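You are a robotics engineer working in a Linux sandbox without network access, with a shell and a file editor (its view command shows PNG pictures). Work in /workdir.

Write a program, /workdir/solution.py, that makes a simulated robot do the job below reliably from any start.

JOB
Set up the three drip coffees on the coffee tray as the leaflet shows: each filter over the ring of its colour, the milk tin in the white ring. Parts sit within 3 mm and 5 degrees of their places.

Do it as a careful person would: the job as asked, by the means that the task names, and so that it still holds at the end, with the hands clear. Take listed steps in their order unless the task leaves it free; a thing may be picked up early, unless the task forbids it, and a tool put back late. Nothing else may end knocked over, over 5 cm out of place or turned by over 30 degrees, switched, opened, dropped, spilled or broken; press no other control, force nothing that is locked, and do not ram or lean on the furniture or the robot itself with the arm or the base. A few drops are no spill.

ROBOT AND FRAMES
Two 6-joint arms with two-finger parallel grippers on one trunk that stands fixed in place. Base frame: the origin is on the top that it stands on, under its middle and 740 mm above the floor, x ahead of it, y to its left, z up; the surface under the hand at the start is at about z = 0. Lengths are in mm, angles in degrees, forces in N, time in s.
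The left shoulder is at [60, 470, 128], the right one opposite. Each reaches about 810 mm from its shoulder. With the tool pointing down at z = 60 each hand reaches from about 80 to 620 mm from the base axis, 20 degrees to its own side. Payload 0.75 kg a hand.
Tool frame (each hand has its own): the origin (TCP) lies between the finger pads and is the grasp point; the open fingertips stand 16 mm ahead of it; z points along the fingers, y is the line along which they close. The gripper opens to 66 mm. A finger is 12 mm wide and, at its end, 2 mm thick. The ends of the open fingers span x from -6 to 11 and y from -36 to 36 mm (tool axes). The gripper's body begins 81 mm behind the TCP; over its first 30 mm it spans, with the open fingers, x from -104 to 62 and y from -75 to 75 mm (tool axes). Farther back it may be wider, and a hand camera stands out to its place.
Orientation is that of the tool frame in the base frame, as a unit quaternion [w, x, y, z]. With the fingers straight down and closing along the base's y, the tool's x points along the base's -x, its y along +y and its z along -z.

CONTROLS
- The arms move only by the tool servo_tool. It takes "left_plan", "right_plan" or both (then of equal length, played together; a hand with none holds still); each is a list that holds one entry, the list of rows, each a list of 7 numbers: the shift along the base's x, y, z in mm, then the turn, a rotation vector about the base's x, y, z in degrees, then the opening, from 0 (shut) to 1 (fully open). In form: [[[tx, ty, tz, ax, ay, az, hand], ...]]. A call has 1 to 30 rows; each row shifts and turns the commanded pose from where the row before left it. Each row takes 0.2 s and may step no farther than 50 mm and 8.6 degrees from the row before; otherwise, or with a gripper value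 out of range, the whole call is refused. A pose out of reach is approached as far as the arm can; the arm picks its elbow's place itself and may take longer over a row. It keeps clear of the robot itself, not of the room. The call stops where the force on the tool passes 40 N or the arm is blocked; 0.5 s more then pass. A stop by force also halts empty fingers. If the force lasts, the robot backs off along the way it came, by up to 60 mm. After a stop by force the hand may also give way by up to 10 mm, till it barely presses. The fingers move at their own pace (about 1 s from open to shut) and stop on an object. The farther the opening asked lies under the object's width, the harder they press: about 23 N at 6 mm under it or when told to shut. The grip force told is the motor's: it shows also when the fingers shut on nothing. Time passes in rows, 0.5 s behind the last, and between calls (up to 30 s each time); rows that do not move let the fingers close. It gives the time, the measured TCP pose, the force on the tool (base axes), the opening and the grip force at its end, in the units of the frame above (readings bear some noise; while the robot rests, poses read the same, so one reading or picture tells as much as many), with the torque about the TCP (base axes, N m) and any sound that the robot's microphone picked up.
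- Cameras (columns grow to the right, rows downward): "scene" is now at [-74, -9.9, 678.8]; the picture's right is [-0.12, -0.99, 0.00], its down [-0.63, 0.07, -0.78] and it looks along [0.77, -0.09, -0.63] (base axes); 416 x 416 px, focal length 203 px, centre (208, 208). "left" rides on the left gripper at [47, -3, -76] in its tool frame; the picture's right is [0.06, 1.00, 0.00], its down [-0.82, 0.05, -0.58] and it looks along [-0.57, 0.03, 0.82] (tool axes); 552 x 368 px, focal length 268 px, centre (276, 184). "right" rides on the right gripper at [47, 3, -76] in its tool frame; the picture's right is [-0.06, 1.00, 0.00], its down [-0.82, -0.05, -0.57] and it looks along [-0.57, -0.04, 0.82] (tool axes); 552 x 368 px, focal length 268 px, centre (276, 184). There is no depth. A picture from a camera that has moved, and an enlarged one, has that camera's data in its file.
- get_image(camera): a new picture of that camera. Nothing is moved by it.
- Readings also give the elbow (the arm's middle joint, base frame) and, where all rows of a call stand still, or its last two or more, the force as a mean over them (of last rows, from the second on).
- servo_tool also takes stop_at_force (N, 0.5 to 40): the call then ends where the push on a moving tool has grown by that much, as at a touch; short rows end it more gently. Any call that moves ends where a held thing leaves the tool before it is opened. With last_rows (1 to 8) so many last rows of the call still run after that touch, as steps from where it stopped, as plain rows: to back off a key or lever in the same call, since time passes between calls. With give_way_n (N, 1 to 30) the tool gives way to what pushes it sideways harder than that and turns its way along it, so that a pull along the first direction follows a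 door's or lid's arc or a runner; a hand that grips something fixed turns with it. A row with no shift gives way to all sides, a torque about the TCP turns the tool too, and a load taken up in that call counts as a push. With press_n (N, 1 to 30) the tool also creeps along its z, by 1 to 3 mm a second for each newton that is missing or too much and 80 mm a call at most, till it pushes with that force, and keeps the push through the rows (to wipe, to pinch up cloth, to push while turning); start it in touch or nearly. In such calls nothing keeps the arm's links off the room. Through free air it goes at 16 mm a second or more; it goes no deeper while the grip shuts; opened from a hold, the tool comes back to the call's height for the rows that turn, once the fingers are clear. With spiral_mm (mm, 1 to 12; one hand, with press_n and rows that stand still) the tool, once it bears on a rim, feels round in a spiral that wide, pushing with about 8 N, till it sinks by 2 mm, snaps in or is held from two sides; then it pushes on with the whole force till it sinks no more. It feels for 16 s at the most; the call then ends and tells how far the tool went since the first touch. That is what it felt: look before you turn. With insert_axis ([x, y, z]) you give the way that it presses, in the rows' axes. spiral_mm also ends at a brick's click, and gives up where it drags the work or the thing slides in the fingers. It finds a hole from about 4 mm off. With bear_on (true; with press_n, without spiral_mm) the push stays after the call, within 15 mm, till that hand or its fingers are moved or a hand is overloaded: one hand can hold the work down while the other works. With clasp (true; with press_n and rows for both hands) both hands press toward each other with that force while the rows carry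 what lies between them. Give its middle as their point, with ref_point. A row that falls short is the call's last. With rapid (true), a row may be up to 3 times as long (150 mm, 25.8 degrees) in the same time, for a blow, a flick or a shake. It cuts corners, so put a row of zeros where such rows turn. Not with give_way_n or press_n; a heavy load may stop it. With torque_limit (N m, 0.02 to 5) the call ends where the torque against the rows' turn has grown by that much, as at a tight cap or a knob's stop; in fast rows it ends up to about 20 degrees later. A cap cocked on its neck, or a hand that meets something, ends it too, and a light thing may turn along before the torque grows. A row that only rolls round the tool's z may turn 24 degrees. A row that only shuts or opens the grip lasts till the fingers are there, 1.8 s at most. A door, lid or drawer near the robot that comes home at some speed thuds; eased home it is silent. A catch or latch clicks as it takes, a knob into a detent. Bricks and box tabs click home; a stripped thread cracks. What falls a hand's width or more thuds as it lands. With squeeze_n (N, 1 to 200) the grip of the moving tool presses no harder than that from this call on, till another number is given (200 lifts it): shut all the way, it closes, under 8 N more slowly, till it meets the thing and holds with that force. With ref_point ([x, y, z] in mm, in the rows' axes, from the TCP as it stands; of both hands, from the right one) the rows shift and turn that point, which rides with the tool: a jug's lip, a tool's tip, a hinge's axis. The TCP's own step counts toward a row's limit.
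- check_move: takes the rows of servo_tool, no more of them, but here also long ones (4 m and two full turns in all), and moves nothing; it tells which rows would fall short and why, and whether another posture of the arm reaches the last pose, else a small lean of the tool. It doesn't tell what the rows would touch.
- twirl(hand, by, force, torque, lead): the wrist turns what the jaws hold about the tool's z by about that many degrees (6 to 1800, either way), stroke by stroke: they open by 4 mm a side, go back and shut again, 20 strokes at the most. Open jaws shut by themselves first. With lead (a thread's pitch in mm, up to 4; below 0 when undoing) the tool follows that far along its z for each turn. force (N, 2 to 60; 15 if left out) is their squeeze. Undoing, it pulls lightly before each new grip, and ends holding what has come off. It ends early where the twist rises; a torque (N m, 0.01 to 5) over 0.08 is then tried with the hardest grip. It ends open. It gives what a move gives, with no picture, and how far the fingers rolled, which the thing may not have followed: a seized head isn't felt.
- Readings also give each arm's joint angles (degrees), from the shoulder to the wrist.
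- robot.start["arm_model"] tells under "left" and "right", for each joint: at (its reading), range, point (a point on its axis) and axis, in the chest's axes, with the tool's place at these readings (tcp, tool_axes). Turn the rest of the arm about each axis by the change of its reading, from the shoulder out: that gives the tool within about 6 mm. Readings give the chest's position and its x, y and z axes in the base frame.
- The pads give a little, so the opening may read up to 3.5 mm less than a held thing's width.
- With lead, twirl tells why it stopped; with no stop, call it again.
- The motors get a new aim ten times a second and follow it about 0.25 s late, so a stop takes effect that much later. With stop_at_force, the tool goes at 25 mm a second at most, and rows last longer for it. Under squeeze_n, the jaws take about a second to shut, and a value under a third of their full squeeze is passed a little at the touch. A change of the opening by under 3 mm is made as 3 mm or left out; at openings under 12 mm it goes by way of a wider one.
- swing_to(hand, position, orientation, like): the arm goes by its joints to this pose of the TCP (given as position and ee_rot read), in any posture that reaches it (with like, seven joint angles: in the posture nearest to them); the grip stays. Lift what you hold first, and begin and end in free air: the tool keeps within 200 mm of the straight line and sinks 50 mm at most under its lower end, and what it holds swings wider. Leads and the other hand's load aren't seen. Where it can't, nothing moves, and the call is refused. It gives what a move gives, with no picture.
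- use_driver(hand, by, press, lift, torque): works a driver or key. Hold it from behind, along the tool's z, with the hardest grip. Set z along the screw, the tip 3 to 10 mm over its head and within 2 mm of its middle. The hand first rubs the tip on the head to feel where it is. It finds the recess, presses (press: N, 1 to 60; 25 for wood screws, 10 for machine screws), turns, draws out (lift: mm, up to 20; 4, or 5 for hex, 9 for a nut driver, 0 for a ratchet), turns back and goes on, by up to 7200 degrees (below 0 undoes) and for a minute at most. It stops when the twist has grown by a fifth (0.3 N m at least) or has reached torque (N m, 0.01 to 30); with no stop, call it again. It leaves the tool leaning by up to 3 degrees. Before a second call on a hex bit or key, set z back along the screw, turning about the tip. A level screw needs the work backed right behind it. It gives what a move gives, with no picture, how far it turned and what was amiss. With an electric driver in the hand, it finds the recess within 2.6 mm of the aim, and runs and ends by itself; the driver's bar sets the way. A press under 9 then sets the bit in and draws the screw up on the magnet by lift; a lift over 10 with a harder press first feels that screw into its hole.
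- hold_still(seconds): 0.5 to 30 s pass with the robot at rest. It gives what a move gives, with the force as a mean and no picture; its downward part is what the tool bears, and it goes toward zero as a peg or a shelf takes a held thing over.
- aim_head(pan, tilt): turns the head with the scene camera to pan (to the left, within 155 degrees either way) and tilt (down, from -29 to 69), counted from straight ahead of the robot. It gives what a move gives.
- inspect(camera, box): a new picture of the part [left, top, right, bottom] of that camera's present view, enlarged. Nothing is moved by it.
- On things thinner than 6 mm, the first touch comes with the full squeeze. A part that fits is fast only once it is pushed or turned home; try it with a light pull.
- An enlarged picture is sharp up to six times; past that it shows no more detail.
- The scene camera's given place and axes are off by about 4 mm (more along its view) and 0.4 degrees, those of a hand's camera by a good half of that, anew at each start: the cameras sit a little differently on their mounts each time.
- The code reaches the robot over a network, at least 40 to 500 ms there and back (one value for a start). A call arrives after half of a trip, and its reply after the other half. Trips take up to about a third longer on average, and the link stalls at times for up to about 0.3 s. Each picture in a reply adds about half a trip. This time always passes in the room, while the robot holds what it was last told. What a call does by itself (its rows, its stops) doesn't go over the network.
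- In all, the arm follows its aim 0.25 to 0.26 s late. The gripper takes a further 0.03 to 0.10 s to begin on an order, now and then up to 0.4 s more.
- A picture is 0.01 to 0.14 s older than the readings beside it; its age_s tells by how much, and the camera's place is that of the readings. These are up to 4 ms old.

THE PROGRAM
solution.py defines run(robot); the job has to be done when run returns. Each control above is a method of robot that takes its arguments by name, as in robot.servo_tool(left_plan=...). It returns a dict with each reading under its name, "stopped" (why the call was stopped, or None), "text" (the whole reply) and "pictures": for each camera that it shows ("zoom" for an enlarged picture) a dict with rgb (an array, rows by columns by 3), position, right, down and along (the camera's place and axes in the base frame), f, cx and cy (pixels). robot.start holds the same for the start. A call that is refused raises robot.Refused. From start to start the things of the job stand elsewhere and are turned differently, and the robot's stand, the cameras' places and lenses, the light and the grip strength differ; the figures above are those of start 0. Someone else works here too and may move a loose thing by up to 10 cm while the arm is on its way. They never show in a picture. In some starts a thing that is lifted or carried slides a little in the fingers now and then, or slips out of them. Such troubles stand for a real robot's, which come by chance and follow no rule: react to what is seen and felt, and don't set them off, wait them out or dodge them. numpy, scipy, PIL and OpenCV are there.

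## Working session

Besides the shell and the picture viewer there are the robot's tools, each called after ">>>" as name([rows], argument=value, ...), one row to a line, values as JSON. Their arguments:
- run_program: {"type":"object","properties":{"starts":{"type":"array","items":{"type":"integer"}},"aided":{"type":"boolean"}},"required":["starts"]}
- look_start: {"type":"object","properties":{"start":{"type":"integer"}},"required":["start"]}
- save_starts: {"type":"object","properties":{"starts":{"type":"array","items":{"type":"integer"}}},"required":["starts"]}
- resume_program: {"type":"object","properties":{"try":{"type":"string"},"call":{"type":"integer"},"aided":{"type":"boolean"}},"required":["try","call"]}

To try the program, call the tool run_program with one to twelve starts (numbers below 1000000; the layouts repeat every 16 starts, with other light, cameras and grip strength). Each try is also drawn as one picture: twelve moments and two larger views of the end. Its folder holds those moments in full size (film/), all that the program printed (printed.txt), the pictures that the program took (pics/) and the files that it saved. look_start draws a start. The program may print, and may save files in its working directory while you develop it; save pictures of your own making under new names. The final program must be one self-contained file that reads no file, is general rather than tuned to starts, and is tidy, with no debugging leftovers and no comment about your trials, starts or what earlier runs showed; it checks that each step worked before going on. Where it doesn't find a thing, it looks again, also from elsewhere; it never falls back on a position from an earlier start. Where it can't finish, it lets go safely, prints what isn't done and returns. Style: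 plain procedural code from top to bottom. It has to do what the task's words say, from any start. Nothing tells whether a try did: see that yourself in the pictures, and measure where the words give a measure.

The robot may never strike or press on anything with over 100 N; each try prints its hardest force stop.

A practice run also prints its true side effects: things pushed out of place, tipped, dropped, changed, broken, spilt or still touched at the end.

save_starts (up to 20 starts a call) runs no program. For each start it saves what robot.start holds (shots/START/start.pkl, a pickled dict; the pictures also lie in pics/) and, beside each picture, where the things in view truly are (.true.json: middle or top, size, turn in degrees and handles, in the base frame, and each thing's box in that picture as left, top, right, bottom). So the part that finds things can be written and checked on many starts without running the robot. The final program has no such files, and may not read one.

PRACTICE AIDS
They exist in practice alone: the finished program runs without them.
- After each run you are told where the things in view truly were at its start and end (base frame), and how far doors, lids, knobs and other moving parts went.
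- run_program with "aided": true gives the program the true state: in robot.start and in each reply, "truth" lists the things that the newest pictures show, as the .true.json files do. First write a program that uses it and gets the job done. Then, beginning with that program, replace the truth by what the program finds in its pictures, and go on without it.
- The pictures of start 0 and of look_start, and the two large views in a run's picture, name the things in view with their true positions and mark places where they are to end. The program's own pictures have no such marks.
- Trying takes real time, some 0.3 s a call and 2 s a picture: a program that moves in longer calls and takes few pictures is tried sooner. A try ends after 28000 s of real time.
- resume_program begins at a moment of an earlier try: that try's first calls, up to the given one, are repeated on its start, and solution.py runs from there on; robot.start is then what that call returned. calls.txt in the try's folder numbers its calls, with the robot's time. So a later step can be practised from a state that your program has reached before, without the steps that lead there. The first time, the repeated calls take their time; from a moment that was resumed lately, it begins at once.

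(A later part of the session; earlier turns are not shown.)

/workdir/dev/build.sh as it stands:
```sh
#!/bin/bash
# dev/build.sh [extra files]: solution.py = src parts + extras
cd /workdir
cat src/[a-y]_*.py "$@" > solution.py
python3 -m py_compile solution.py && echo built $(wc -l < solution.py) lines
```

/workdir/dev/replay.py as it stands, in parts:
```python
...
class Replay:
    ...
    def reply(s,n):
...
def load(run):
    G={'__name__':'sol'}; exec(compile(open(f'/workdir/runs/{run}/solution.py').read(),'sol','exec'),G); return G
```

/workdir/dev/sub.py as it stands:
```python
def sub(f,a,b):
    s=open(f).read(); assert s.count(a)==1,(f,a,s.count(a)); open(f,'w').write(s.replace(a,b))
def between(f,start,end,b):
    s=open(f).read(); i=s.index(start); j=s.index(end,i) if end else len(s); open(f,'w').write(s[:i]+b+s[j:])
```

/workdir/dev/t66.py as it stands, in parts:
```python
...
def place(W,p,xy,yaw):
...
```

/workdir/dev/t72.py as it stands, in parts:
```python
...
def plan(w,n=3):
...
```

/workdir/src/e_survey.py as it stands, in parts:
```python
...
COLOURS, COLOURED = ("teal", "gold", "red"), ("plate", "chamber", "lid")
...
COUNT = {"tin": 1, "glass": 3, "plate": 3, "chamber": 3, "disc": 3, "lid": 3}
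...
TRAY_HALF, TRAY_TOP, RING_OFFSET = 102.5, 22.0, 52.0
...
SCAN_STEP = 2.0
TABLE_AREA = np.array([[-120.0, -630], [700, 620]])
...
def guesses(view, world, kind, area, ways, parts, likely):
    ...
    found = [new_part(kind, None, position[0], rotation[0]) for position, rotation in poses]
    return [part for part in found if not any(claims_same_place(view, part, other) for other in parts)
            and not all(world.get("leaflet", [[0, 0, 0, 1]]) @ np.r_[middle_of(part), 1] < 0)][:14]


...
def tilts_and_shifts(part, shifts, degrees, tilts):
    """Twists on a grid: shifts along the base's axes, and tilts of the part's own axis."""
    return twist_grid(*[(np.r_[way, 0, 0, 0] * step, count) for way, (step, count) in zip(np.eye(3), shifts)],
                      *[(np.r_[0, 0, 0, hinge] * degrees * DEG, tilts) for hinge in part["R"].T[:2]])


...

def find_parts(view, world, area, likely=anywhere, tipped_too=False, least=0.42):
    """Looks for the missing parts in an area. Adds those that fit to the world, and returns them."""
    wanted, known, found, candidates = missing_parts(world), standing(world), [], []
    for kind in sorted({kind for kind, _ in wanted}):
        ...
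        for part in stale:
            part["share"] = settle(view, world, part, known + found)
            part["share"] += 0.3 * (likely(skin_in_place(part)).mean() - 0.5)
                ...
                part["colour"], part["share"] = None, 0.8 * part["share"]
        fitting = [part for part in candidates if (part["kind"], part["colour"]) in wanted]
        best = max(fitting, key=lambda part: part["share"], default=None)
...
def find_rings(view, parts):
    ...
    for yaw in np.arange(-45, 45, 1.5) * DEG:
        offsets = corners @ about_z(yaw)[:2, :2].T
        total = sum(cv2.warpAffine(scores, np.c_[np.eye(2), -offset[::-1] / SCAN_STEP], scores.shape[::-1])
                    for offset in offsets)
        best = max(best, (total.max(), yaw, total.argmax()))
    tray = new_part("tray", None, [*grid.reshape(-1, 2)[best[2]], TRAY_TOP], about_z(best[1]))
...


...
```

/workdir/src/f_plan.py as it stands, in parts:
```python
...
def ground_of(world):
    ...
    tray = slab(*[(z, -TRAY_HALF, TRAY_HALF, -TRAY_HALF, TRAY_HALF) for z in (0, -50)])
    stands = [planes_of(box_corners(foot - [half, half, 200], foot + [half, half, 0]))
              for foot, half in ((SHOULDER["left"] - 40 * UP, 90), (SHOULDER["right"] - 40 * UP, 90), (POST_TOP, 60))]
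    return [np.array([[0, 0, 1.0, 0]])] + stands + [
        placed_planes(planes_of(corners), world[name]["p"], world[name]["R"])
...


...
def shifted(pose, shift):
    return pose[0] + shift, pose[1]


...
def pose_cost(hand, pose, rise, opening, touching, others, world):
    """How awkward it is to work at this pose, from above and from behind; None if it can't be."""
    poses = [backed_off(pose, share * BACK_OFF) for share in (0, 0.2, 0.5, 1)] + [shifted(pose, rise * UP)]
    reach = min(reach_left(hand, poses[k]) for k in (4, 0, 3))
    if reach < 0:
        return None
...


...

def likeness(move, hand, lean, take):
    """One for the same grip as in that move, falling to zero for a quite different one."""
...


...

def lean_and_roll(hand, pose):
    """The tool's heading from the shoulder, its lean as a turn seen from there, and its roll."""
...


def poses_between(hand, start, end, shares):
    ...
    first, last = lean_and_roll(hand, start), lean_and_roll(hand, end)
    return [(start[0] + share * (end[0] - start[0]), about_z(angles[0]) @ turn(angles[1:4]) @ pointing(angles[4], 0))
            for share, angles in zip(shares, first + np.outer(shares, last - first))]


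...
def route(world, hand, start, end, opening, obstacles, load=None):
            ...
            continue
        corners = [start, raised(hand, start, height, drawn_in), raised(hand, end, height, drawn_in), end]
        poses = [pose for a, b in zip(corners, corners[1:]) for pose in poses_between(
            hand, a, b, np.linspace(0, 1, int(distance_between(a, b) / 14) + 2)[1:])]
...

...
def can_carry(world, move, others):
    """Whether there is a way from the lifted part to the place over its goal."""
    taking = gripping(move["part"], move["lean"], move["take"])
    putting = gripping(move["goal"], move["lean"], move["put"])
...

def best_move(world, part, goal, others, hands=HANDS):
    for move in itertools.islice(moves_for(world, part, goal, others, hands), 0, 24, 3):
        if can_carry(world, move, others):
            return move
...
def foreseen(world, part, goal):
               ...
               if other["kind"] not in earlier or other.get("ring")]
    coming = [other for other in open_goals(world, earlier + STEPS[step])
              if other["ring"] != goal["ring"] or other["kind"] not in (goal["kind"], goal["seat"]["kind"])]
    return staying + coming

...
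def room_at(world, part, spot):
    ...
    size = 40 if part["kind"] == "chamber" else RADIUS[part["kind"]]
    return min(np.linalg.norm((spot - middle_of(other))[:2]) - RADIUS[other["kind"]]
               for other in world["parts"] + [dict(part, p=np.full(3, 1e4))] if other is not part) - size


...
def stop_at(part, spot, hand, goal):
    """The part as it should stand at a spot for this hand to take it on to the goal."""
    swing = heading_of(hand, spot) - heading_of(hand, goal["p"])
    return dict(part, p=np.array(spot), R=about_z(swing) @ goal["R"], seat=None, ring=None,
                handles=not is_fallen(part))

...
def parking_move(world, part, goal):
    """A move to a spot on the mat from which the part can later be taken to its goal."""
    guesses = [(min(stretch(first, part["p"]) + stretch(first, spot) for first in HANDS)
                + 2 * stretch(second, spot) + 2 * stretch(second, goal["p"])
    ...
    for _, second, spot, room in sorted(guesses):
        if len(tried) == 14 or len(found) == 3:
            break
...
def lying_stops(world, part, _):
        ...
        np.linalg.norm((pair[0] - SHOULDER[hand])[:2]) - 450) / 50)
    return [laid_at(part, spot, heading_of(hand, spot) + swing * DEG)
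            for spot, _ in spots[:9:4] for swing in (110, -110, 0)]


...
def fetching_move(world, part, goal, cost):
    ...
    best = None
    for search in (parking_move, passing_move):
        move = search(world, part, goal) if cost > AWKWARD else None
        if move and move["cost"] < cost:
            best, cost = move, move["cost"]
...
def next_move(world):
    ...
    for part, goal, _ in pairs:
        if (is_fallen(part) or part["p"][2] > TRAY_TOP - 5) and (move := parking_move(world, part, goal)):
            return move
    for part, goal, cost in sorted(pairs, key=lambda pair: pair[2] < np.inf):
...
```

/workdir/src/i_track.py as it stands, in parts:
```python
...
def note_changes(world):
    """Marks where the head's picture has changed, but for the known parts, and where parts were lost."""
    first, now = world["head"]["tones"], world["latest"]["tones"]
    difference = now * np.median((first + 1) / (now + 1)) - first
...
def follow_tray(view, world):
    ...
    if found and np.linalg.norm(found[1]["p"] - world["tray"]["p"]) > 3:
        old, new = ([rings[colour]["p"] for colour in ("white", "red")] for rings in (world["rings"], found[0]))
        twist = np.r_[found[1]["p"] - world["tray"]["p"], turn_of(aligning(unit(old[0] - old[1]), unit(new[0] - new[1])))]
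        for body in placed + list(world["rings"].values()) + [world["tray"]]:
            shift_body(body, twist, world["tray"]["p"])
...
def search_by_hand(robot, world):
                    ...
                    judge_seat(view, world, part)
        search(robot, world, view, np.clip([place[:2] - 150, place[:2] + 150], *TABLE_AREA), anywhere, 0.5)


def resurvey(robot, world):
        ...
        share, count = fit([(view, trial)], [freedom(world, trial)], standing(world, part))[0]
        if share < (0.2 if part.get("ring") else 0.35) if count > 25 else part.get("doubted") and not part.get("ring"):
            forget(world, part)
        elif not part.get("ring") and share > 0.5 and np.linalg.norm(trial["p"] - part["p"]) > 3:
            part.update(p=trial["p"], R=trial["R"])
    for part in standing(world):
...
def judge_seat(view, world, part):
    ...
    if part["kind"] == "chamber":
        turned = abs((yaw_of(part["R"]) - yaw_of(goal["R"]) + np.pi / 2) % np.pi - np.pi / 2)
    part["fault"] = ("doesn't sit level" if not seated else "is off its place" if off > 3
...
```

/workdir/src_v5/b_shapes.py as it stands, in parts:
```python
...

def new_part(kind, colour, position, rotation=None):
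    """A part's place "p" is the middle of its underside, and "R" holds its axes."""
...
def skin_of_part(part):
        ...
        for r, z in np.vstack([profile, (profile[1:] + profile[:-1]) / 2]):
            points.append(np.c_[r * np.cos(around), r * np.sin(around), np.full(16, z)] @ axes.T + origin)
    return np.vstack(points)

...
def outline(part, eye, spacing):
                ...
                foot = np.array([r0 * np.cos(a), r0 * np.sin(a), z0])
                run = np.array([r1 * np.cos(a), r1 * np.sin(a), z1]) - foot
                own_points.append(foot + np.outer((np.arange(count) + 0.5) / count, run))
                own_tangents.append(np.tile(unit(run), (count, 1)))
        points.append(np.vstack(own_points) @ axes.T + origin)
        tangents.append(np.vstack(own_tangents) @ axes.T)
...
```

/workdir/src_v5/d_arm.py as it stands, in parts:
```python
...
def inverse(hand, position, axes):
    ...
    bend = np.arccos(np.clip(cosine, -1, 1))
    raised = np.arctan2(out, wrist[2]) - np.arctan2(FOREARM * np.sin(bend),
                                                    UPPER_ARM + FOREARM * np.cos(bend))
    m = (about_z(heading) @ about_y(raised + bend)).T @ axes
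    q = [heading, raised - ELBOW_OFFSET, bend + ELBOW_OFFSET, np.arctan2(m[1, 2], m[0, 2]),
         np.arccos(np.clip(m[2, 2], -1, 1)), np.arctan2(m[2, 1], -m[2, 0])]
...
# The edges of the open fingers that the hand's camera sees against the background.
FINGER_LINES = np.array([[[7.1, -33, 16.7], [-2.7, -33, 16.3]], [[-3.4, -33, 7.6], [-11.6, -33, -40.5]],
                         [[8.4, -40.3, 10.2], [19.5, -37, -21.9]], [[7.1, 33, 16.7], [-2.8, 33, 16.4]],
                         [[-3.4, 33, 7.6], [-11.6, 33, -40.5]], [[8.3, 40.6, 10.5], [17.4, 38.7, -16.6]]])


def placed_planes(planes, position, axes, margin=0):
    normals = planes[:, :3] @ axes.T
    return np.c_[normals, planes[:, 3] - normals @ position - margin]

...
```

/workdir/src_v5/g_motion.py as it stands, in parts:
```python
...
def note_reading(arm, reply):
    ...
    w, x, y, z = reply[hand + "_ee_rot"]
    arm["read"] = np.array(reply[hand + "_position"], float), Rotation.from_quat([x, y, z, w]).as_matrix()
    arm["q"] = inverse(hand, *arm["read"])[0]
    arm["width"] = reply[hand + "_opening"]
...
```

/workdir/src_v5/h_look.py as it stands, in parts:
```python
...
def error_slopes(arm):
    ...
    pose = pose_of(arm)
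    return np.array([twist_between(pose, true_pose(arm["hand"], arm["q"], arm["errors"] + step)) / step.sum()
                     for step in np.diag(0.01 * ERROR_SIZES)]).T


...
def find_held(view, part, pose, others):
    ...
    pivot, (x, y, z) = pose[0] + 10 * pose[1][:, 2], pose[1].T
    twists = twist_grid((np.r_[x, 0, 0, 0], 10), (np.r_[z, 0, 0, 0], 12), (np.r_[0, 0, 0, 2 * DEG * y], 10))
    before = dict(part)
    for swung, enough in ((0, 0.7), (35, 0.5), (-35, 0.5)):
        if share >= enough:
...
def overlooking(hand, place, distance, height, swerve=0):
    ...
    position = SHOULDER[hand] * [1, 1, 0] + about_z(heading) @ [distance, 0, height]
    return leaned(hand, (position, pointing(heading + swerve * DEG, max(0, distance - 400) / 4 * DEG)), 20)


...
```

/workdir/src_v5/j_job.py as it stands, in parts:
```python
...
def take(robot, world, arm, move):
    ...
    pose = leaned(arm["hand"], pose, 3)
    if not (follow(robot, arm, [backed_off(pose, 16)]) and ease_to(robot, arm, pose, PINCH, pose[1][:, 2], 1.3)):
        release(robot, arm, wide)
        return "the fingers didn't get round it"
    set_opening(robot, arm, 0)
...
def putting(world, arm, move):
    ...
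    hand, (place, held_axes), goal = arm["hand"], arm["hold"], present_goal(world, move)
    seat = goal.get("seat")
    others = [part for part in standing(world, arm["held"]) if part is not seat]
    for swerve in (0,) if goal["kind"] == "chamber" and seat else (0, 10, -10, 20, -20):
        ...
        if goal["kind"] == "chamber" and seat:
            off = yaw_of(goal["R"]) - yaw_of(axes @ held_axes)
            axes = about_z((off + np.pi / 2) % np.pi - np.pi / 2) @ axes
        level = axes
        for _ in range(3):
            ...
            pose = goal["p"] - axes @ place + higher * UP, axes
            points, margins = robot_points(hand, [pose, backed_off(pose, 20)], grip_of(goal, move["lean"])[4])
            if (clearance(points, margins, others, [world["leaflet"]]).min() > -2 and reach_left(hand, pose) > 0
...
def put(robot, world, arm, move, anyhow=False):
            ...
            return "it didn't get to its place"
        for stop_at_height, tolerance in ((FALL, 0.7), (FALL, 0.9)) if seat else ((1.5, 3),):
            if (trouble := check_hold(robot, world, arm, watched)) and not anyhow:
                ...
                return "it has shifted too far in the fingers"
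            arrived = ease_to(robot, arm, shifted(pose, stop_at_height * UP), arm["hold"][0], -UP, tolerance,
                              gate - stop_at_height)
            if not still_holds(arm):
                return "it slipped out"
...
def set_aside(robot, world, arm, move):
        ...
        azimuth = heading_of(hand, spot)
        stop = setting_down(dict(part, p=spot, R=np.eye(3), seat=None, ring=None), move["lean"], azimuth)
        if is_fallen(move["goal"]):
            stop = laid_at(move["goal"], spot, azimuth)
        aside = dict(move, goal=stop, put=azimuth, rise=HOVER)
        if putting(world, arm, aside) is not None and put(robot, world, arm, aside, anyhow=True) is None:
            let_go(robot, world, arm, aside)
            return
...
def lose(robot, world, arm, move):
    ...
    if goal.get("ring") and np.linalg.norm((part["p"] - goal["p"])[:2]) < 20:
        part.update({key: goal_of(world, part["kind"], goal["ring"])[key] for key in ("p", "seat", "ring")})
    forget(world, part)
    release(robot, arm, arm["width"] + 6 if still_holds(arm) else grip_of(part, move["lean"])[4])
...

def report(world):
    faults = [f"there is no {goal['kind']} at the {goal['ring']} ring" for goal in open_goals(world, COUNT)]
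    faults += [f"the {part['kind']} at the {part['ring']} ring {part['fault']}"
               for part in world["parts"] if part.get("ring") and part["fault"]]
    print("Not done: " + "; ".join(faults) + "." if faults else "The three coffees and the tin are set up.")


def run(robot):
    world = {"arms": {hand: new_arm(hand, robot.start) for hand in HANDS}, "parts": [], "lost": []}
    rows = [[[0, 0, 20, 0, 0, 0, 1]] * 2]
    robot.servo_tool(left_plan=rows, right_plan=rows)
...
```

```bash
cd /workdir; cat src/[a-y]_*.py > /tmp/before_tidy.py; cd dev; cat > e1.py <<'EOF'
from sub import *
B,C,D,E,F,G,H,I,J=['../src/%s.py'%n for n in 'b_shapes c_vision d_arm e_survey f_plan g_motion h_look i_track j_job'.split()]
sub(B,'''            points.append(np.c_[r * np.cos(around), r * np.sin(around), np.full(16, z)] @ axes.T + origin)
''','''            circle = np.c_[r * np.cos(around), r * np.sin(around), np.full(16, z)]
            points.append(circle @ axes.T + origin)
''')
sub(B,'''                run = np.array([r1 * np.cos(a), r1 * np.sin(a), z1]) - foot
                own_points.append(foot + np.outer((np.arange(count) + 0.5) / count, run))
                own_tangents.append(np.tile(unit(run), (count, 1)))
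''','''                wall = np.array([r1 * np.cos(a), r1 * np.sin(a), z1]) - foot
                own_points.append(foot + np.outer((np.arange(count) + 0.5) / count, wall))
                own_tangents.append(np.tile(unit(wall), (count, 1)))
''')
sub(B,'''def new_part(kind''','''def within_half_turn(angle):
    """The smallest angle that leaves a pair of handles lying the same way."""
    return (angle + np.pi / 2) % np.pi - np.pi / 2


def new_part(kind''')
sub(D,'''    raised = np.arctan2(out, wrist[2]) - np.arctan2(FOREARM * np.sin(bend),
                                                    UPPER_ARM + FOREARM * np.cos(bend))
    m = (about_z(heading) @ about_y(raised + bend)).T @ axes
    q = [heading, raised - ELBOW_OFFSET,''','''    pitch = np.arctan2(out, wrist[2]) - np.arctan2(FOREARM * np.sin(bend),
                                                   UPPER_ARM + FOREARM * np.cos(bend))
    m = (about_z(heading) @ about_y(pitch + bend)).T @ axes
    q = [heading, pitch - ELBOW_OFFSET,''')
between(D,'FINGER_LINES = ','\n\ndef placed_planes','''FINGER_LINES = np.array([
    [[7.1, -33, 16.7], [-2.7, -33, 16.3]], [[-3.4, -33, 7.6], [-11.6, -33, -40.5]],
    [[8.4, -40.3, 10.2], [19.5, -37, -21.9]], [[7.1, 33, 16.7], [-2.8, 33, 16.4]],
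    [[-3.4, 33, 7.6], [-11.6, 33, -40.5]], [[8.3, 40.6, 10.5], [17.4, 38.7, -16.6]]])
''')
sub(E,'''    return twist_grid(*[(np.r_[way, 0, 0, 0] * step, count) for way, (step, count) in zip(np.eye(3), shifts)],
                      *[(np.r_[0, 0, 0, hinge] * degrees * DEG, tilts) for hinge in part["R"].T[:2]])
''','''    axes = [(np.r_[way, 0, 0, 0] * step, count) for way, (step, count) in zip(np.eye(3), shifts)]
    axes += [(np.r_[0, 0, 0, hinge] * degrees * DEG, tilts) for hinge in part["R"].T[:2]]
    return twist_grid(*axes)
''')
sub(E,'''        offsets = corners @ about_z(yaw)[:2, :2].T
        total = sum(cv2.warpAffine(scores, np.c_[np.eye(2), -offset[::-1] / SCAN_STEP], scores.shape[::-1])
                    for offset in offsets)
''','''        offsets = corners @ about_z(yaw)[:2, :2].T / SCAN_STEP
        total = sum(cv2.warpAffine(scores, np.c_[np.eye(2), -offset[::-1]], scores.shape[::-1])
                    for offset in offsets)
''')
sub(E,'''    return [part for part in found if not any(claims_same_place(view, part, other) for other in parts)
            and not all(world.get("leaflet", [[0, 0, 0, 1]]) @ np.r_[middle_of(part), 1] < 0)][:14]
''','''    if "leaflet" in world:
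        found = [part for part in found if (world["leaflet"] @ np.r_[middle_of(part), 1] >= 0).any()]
    return [part for part in found
            if not any(claims_same_place(view, part, other) for other in parts)][:14]
''')
sub(E,'''def find_parts(view, world, area, likely=anywhere, tipped_too=False, least=0.42):
    """Looks for the missing parts in an area. Adds those that fit to the world, and returns them."""
''','''def rate_find(view, world, part, parts, likely):
    """Fits a find, and gives it its colour and its "share", which tells how far to trust it."""
    part["share"] = settle(view, world, part, parts)
    part["share"] += 0.3 * (likely(skin_in_place(part)).mean() - 0.5)
    part["share"] -= 0.15 * sum(np.linalg.norm(middle_of(part) - middle_of(other)) < 15
                                for other in world["lost"] if other["kind"] == part["kind"])
    part["colour"] = paint_of(view, part, parts)
    if (part["kind"], part["colour"]) == ("glass", "teal") or (
            part["kind"] not in COLOURED and part["colour"] and is_fallen(part)):
        part["colour"], part["share"] = None, 0.8 * part["share"]


def find_parts(view, world, area, likely=anywhere, tipped_too=False, least=0.42):
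    """Looks for the missing parts in an area. Adds those that fit to the world, and returns them."""
''')
between(E,'''            part["share"] = settle(view, world, part, known + found)''','''        fitting = ''','''            rate_find(view, world, part, known + found, likely)
''')
sub(F,'''    stands = [planes_of(box_corners(foot - [half, half, 200], foot + [half, half, 0]))
              for foot, half in ((SHOULDER["left"] - 40 * UP, 90), (SHOULDER["right"] - 40 * UP, 90), (POST_TOP, 60))]
''','''    feet = [(SHOULDER[hand] - 40 * UP, 90) for hand in HANDS] + [(POST_TOP, 60)]
    stands = [planes_of(box_corners(top - [half, half, 200], top + [half, half, 0]))
              for top, half in feet]
''')
sub(F,'''    poses = [backed_off(pose, share * BACK_OFF) for share in (0, 0.2, 0.5, 1)] + [shifted(pose, rise * UP)]
''','''    poses = [backed_off(pose, share * BACK_OFF) for share in (0, 0.2, 0.5, 1)]
    poses.append(shifted(pose, rise * UP))
''')
between(F,'def likeness(','def lean_and_roll','''def likeness(move, hand, lean, taking):
    """One for the same grip as in that move, falling to zero for a quite different one."""
    apart = np.hypot(lean - move["lean"], (taking - move["take"]) / 2)
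    return (hand == move["hand"]) * np.exp(-(apart / (12 * DEG)) ** 2)


def upright_grips(part, goal, hand):
    """Ways to hold a standing part, as (effort, lean, azimuth to take it, azimuth to put it)."""
    farthest = max(np.linalg.norm((body["p"] - SHOULDER[hand])[:2]) for body in (part, goal))
    first, second = heading_of(hand, part["p"]), heading_of(hand, goal["p"])
    for lean, swerve in itertools.product(LEANS, SWERVES):
        if farthest > 600 + 215 * np.sin(lean + tilt_of(part)):
            continue
        fall = setting_down(goal, lean, 0)["p"][2] - goal["p"][2]
        turned = first + swerve + yaw_of(goal["R"]) - yaw_of(part["R"]) - second
        for last in [within_half_turn(turned)] if part["kind"] == "chamber" else SWERVES[3:-3]:
            effort = (8 + 10 * lean ** 2) * lean ** 2 + 2.5 * swerve ** 2 + 6 * last ** 2 + fall
            yield effort, lean, first + swerve, second + last


def side_grips(part, goal, hand):
    """The same for a fallen part, to stand it on the mat or to lay it down elsewhere."""
    most_tipping = (30 if HEIGHT[part["kind"]] > 40 else 53) * DEG
    first, second = top_heading(part), heading_of(hand, goal["p"])
    for lean, roll in itertools.product(SIDE_LEANS, SWERVES / 2):
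        if goal.get("seat") or tipping(goal, lean) > most_tipping:
            continue
        effort = 10 * tipping(goal, lean) + 4 * (lean - tilt_of(part)) ** 2 + 6 * roll ** 2
        if is_fallen(goal):
            yield effort, lean, first + roll, top_heading(goal) + roll
        else:
            for last in np.arange(-48, 49, 24) * DEG:
                yield effort + 6 * last ** 2, lean, first + roll, second + last


def grips_for(part, goal, hands):
    """All ways to hold the part, from the easiest on. Those like one that failed count as hard."""
    grips = []
    for hand in hands:
        ways = (side_grips if is_fallen(part) else upright_grips)(part, goal, hand)
        for effort, lean, first, last in ways:
            effort += 8 * sum(likeness(move, hand, lean, first) for move in part.get("failed", []))
            grips.append((effort, hand, lean, first, last))
    return sorted(grips)


def moves_for(world, part, goal, others, hands=HANDS):
    """The ways for one hand to take the part to the goal, from the easiest on."""
    seat, under = goal.get("seat"), [other for other in others if other is part.get("seat")]
    near_goal = [other for other in others if other is not seat]
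    near_part = [other for other in others if other is not part.get("seat")]
    take_costs, put_costs, ready = {}, {}, []
    for effort, hand, lean, first, last in grips_for(part, goal, hands):
        while ready and ready[0]["cost"] <= effort:
            yield ready.pop(0)
        wide, narrow = grip_of(part, lean)[3:]
        landed = setting_down(goal, lean, last)
        rise = HOVER + max(0, goal["p"][2] + depth_of(goal) - landed["p"][2])
        if (hand, lean, last) not in put_costs:
            put_costs[hand, lean, last] = pose_cost(
                hand, gripping(landed, lean, last), rise, narrow,
                [landed] + [seat] * (seat is not None), near_goal, world)
        if put_costs[hand, lean, last] is None:
            continue
        if (hand, lean, first) not in take_costs:
            take_costs[hand, lean, first] = pose_cost(
                hand, gripping(part, lean, first), LIFT + depth_of(part), wide,
                [part] + under, near_part, world)
        if take_costs[hand, lean, first] is not None:
            cost = effort + put_costs[hand, lean, last] + take_costs[hand, lean, first]
            ready.append({"cost": cost, "hand": hand, "lean": lean, "take": first, "put": last,
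                          "part": part, "goal": landed, "rise": rise})
            ready.sort(key=lambda move: move["cost"])
    yield from ready


''')
sub(F,'''    return [(start[0] + share * (end[0] - start[0]), about_z(angles[0]) @ turn(angles[1:4]) @ pointing(angles[4], 0))
''','''    return [(start[0] + share * (end[0] - start[0]),
             about_z(angles[0]) @ turn(angles[1:4]) @ pointing(angles[4], 0))
''')
sub(F,'''        corners = [start, raised(hand, start, height, drawn_in), raised(hand, end, height, drawn_in), end]
''','''        corners = [start, *(raised(hand, pose, height, drawn_in) for pose in (start, end)), end]
''')
between(F,'''    taking = gripping(move["part"]''','\n\ndef best_move','''    part, lean = move["part"], move["lean"]
    taking = gripping(part, lean, move["take"])
    start = shifted(taking, (LIFT + depth_of(part)) * UP)
    end = shifted(gripping(move["goal"], lean, move["put"]), move["rise"] * UP)
    load = load_of(part, hold_of(taking, part))
    return route(world, move["hand"], start, end, grip_of(part, lean)[2], others, load) is not None
''')
sub(F,'''    coming = [other for other in open_goals(world, earlier + STEPS[step])
              if other["ring"] != goal["ring"] or other["kind"] not in (goal["kind"], goal["seat"]["kind"])]
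''','''    own = (goal["kind"], goal["seat"]["kind"])
    coming = [other for other in open_goals(world, earlier + STEPS[step])
              if other["ring"] != goal["ring"] or other["kind"] not in own]
''')
sub(F,'''    return min(np.linalg.norm((spot - middle_of(other))[:2]) - RADIUS[other["kind"]]
               for other in world["parts"] + [dict(part, p=np.full(3, 1e4))] if other is not part) - size
''','''    return min((np.linalg.norm((spot - middle_of(other))[:2]) - RADIUS[other["kind"]]
                for other in world["parts"] if other is not part), default=1e4) - size
''')
sub(F,'''    swing = heading_of(hand, spot) - heading_of(hand, goal["p"])
    return dict(part, p=np.array(spot), R=about_z(swing) @ goal["R"], seat=None, ring=None,
''','''    turned = heading_of(hand, spot) - heading_of(hand, goal["p"])
    return dict(part, p=np.array(spot), R=about_z(turned) @ goal["R"], seat=None, ring=None,
''')
between(F,'''    guesses = [(min(stretch(first''','''        if len(tried) == 14''','''    options = [(min(stretch(first, part["p"]) + stretch(first, spot) for first in HANDS)
                + 2 * stretch(second, spot) + 2 * stretch(second, goal["p"]) + max(0, 35 - room) / 6
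                + np.linalg.norm(spot - part["p"]) / 300, second, tuple(spot), room)
               for spot, room in free_spots(world, part) for second in HANDS]
    tried, found = [], []
    for _, second, spot, room in sorted(options):
''')
sub(F,'''    return [laid_at(part, spot, heading_of(hand, spot) + swing * DEG)
            for spot, _ in spots[:9:4] for swing in (110, -110, 0)]
''','''    return [laid_at(part, spot, heading_of(hand, spot) + degrees * DEG)
            for spot, _ in spots[:9:4] for degrees in (110, -110, 0)]
''')
sub(F,'''    for search in (parking_move, passing_move):
        move = search(world, part, goal) if cost > AWKWARD else None
''','''    for plan in (parking_move, passing_move):
        move = plan(world, part, goal) if cost > AWKWARD else None
''')
sub(F,'''        if (is_fallen(part) or part["p"][2] > TRAY_TOP - 5) and (move := parking_move(world, part, goal)):
''','''        astray = is_fallen(part) or part["p"][2] > TRAY_TOP - 5
        if astray and (move := parking_move(world, part, goal)):
''')
sub(G,'''    arm["read"] = np.array(reply[hand + "_position"], float), Rotation.from_quat([x, y, z, w]).as_matrix()
''','''    axes = Rotation.from_quat([x, y, z, w]).as_matrix()
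    arm["read"] = np.array(reply[hand + "_position"], float), axes
''')
sub(H,'''    return np.array([twist_between(pose, true_pose(arm["hand"], arm["q"], arm["errors"] + step)) / step.sum()
                     for step in np.diag(0.01 * ERROR_SIZES)]).T
''','''    return np.array([twist_between(pose, true_pose(arm["hand"], arm["q"], arm["errors"] + step))
                     / step.sum() for step in np.diag(0.01 * ERROR_SIZES)]).T
''')
sub(H,'''    twists = twist_grid((np.r_[x, 0, 0, 0], 10), (np.r_[z, 0, 0, 0], 12), (np.r_[0, 0, 0, 2 * DEG * y], 10))
''','''    twists = twist_grid((np.r_[x, 0, 0, 0], 10), (np.r_[z, 0, 0, 0], 12),
                        (np.r_[0, 0, 0, 2 * DEG * y], 10))
''')
sub(H,'''    return leaned(hand, (position, pointing(heading + swerve * DEG, max(0, distance - 400) / 4 * DEG)), 20)
''','''    axes = pointing(heading + swerve * DEG, max(0, distance - 400) / 4 * DEG)
    return leaned(hand, (position, axes), 20)
''')
sub(I,'''    """Marks where the head's picture has changed, but for the known parts, and where parts were lost."""
''','''    """Marks where parts were lost, and where the head sees a change that no known part explains."""
''')
between(I,'''        old, new = ([rings[colour]''','''        for body in placed +''','''        old, new = (unit(each["white"]["p"] - each["red"]["p"]) for each in (world["rings"], found[0]))
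        twist = np.r_[found[1]["p"] - world["tray"]["p"], turn_of(aligning(old, new))]
''')
sub(I,'''        search(robot, world, view, np.clip([place[:2] - 150, place[:2] + 150], *TABLE_AREA), anywhere, 0.5)
''','''        area = np.clip([place[:2] - 150, place[:2] + 150], *TABLE_AREA)
        search(robot, world, view, area, anywhere, 0.5)
''')
sub(I,'''        if share < (0.2 if part.get("ring") else 0.35) if count > 25 else part.get("doubted") and not part.get("ring"):
            forget(world, part)
        elif not part.get("ring") and share > 0.5 and np.linalg.norm(trial["p"] - part["p"]) > 3:
''','''        if part.get("ring"):
            if count > 25 and share < 0.2:
                forget(world, part)
        elif (share < 0.35 if count > 25 else part.get("doubted")):
            forget(world, part)
        elif share > 0.5 and np.linalg.norm(trial["p"] - part["p"]) > 3:
''')
sub(I,'''abs((yaw_of(part["R"]) - yaw_of(goal["R"]) + np.pi / 2) % np.pi - np.pi / 2)''','''abs(within_half_turn(yaw_of(part["R"]) - yaw_of(goal["R"])))''')
sub(J,'''    if not (follow(robot, arm, [backed_off(pose, 16)]) and ease_to(robot, arm, pose, PINCH, pose[1][:, 2], 1.3)):
''','''    if not (follow(robot, arm, [backed_off(pose, 16)])
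            and ease_to(robot, arm, pose, PINCH, pose[1][:, 2], 1.3)):
''')
sub(J,'''            off = yaw_of(goal["R"]) - yaw_of(axes @ held_axes)
            axes = about_z((off + np.pi / 2) % np.pi - np.pi / 2) @ axes
''','''            axes = about_z(within_half_turn(yaw_of(goal["R"]) - yaw_of(axes @ held_axes))) @ axes
''')
sub(J,'''    seat = goal.get("seat")
    others = [part for''','''    seat, opening = goal.get("seat"), grip_of(goal, move["lean"])[4]
    others = [part for''')
between(J,'''            points, margins = robot_points(hand, [pose, backed_off(pose, 20)]''','''                return pose
''','''            points, margins = robot_points(hand, [pose, backed_off(pose, 20)], opening)
            if (reach_left(hand, pose) > 0
                    and clearance(points, margins, others, [world["leaflet"]]).min() > -2
                    and clearance(points, margins, [seat] if seat else [], world["ground"]).min() > -1):
''')
sub(J,'''        for stop_at_height, tolerance in''','''        for height, tolerance in''')
sub(J,'''            arrived = ease_to(robot, arm, shifted(pose, stop_at_height * UP), arm["hold"][0], -UP, tolerance,
                              gate - stop_at_height)
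''','''            arrived = ease_to(robot, arm, shifted(pose, height * UP), arm["hold"][0], -UP, tolerance,
                              gate - height)
''')
sub(J,'''        stop = setting_down(dict(part, p=spot, R=np.eye(3), seat=None, ring=None), move["lean"], azimuth)
''','''        upright = dict(part, p=spot, R=np.eye(3), seat=None, ring=None)
        stop = setting_down(upright, move["lean"], azimuth)
''')
sub(J,'''        if putting(world, arm, aside) is not None and put(robot, world, arm, aside, anyhow=True) is None:
''','''        if putting(world, arm, aside) and put(robot, world, arm, aside, anyhow=True) is None:
''')
sub(J,'''        part.update({key: goal_of(world, part["kind"], goal["ring"])[key] for key in ("p", "seat", "ring")})
''','''        seated = goal_of(world, part["kind"], goal["ring"])
        part.update(p=seated["p"], seat=seated["seat"], ring=seated["ring"])
''')
between(J,'def report(world):','\n\ndef run(','''def report(world):
    faults = [f"there is no {goal['kind']} at the {goal['ring']} ring"
              for goal in open_goals(world, COUNT)]
    faults += [f"the {part['kind']} at the {part['ring']} ring {part['fault']}"
               for part in world["parts"] if part.get("ring") and part["fault"]]
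    if faults:
        print("Not done: " + "; ".join(faults) + ".")
    else:
        print("The three coffees and the tin are set up.")
''')
EOF
python e1.py; rm e1.py; cd ..; python dev/lint.py 104; cat src/[a-y]_*.py > /tmp/after_tidy.py
cat > dev/same.py <<'EOF'
# same.py RUN fileA fileB: replay both programs on a run's replies, compare what they ask of the robot
import sys,json,io,contextlib
from replay import *
def asked(run,f):
    G={'__name__':'sol'}; exec(compile(open(f).read(),f,'exec'),G); R=Replay(run); out=[]
    class Rec:
        start=R.start; Refused=R.Refused
        def __getattr__(s,name):
            def g(**kw): out.append((name,kw)); return getattr(R,name)(**kw)
            return g
    try: G['run'](Rec())
    except (Done,AssertionError) as e: print('ended',repr(e)[:60])
    return out,R
def nums(x): return [v for k in sorted(x) for v in nums(x[k])] if isinstance(x,dict) else [v for y in x for v in nums(y)] if isinstance(x,(list,tuple)) else [] if isinstance(x,str) else [float(x)]
run=sys.argv[1]; (A,R),(B,_)=asked(run,sys.argv[2]),asked(run,sys.argv[3])
d=[max([abs(u-v) for u,v in zip(nums(a[1]),nums(b[1]))],default=0) if a[0]==b[0] and len(nums(a[1]))==len(nums(b[1])) else 1e9 for a,b in zip(A,B)]
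print(run,len(A),len(B),'of',len(R.L)-1,'largest difference',max(d))
EOF
cd dev; export OMP_NUM_THREADS=1; python same.py 024_start122 /tmp/before_tidy.py /tmp/after_tidy.py & python same.py 024_start125 /tmp/before_tidy.py /tmp/after_tidy.py; wait
```

```text
unused run
dups []
no docstring ['note_reading', 'report', 'run']
The three coffees and the tin are set up.
The three coffees and the tin are set up.
024_start122 562 562 of 562 largest difference 0.0
The disc: it slipped out.
The three coffees and the tin are set up.
The disc: it slipped out.
The three coffees and the tin are set up.
024_start125 653 653 of 653 largest difference 0.0
```

```bash
cd /workdir; python dev/lint.py 104; cat src/[a-y]_*.py | diff -q - /tmp/after_tidy.py && echo same; dev/build.sh dev/x_log.py; ls runs | tail -2
```

```text
unused run
dups []
no docstring ['note_reading', 'report', 'run']
same
built 2508 lines
024_start127
024_start130
```

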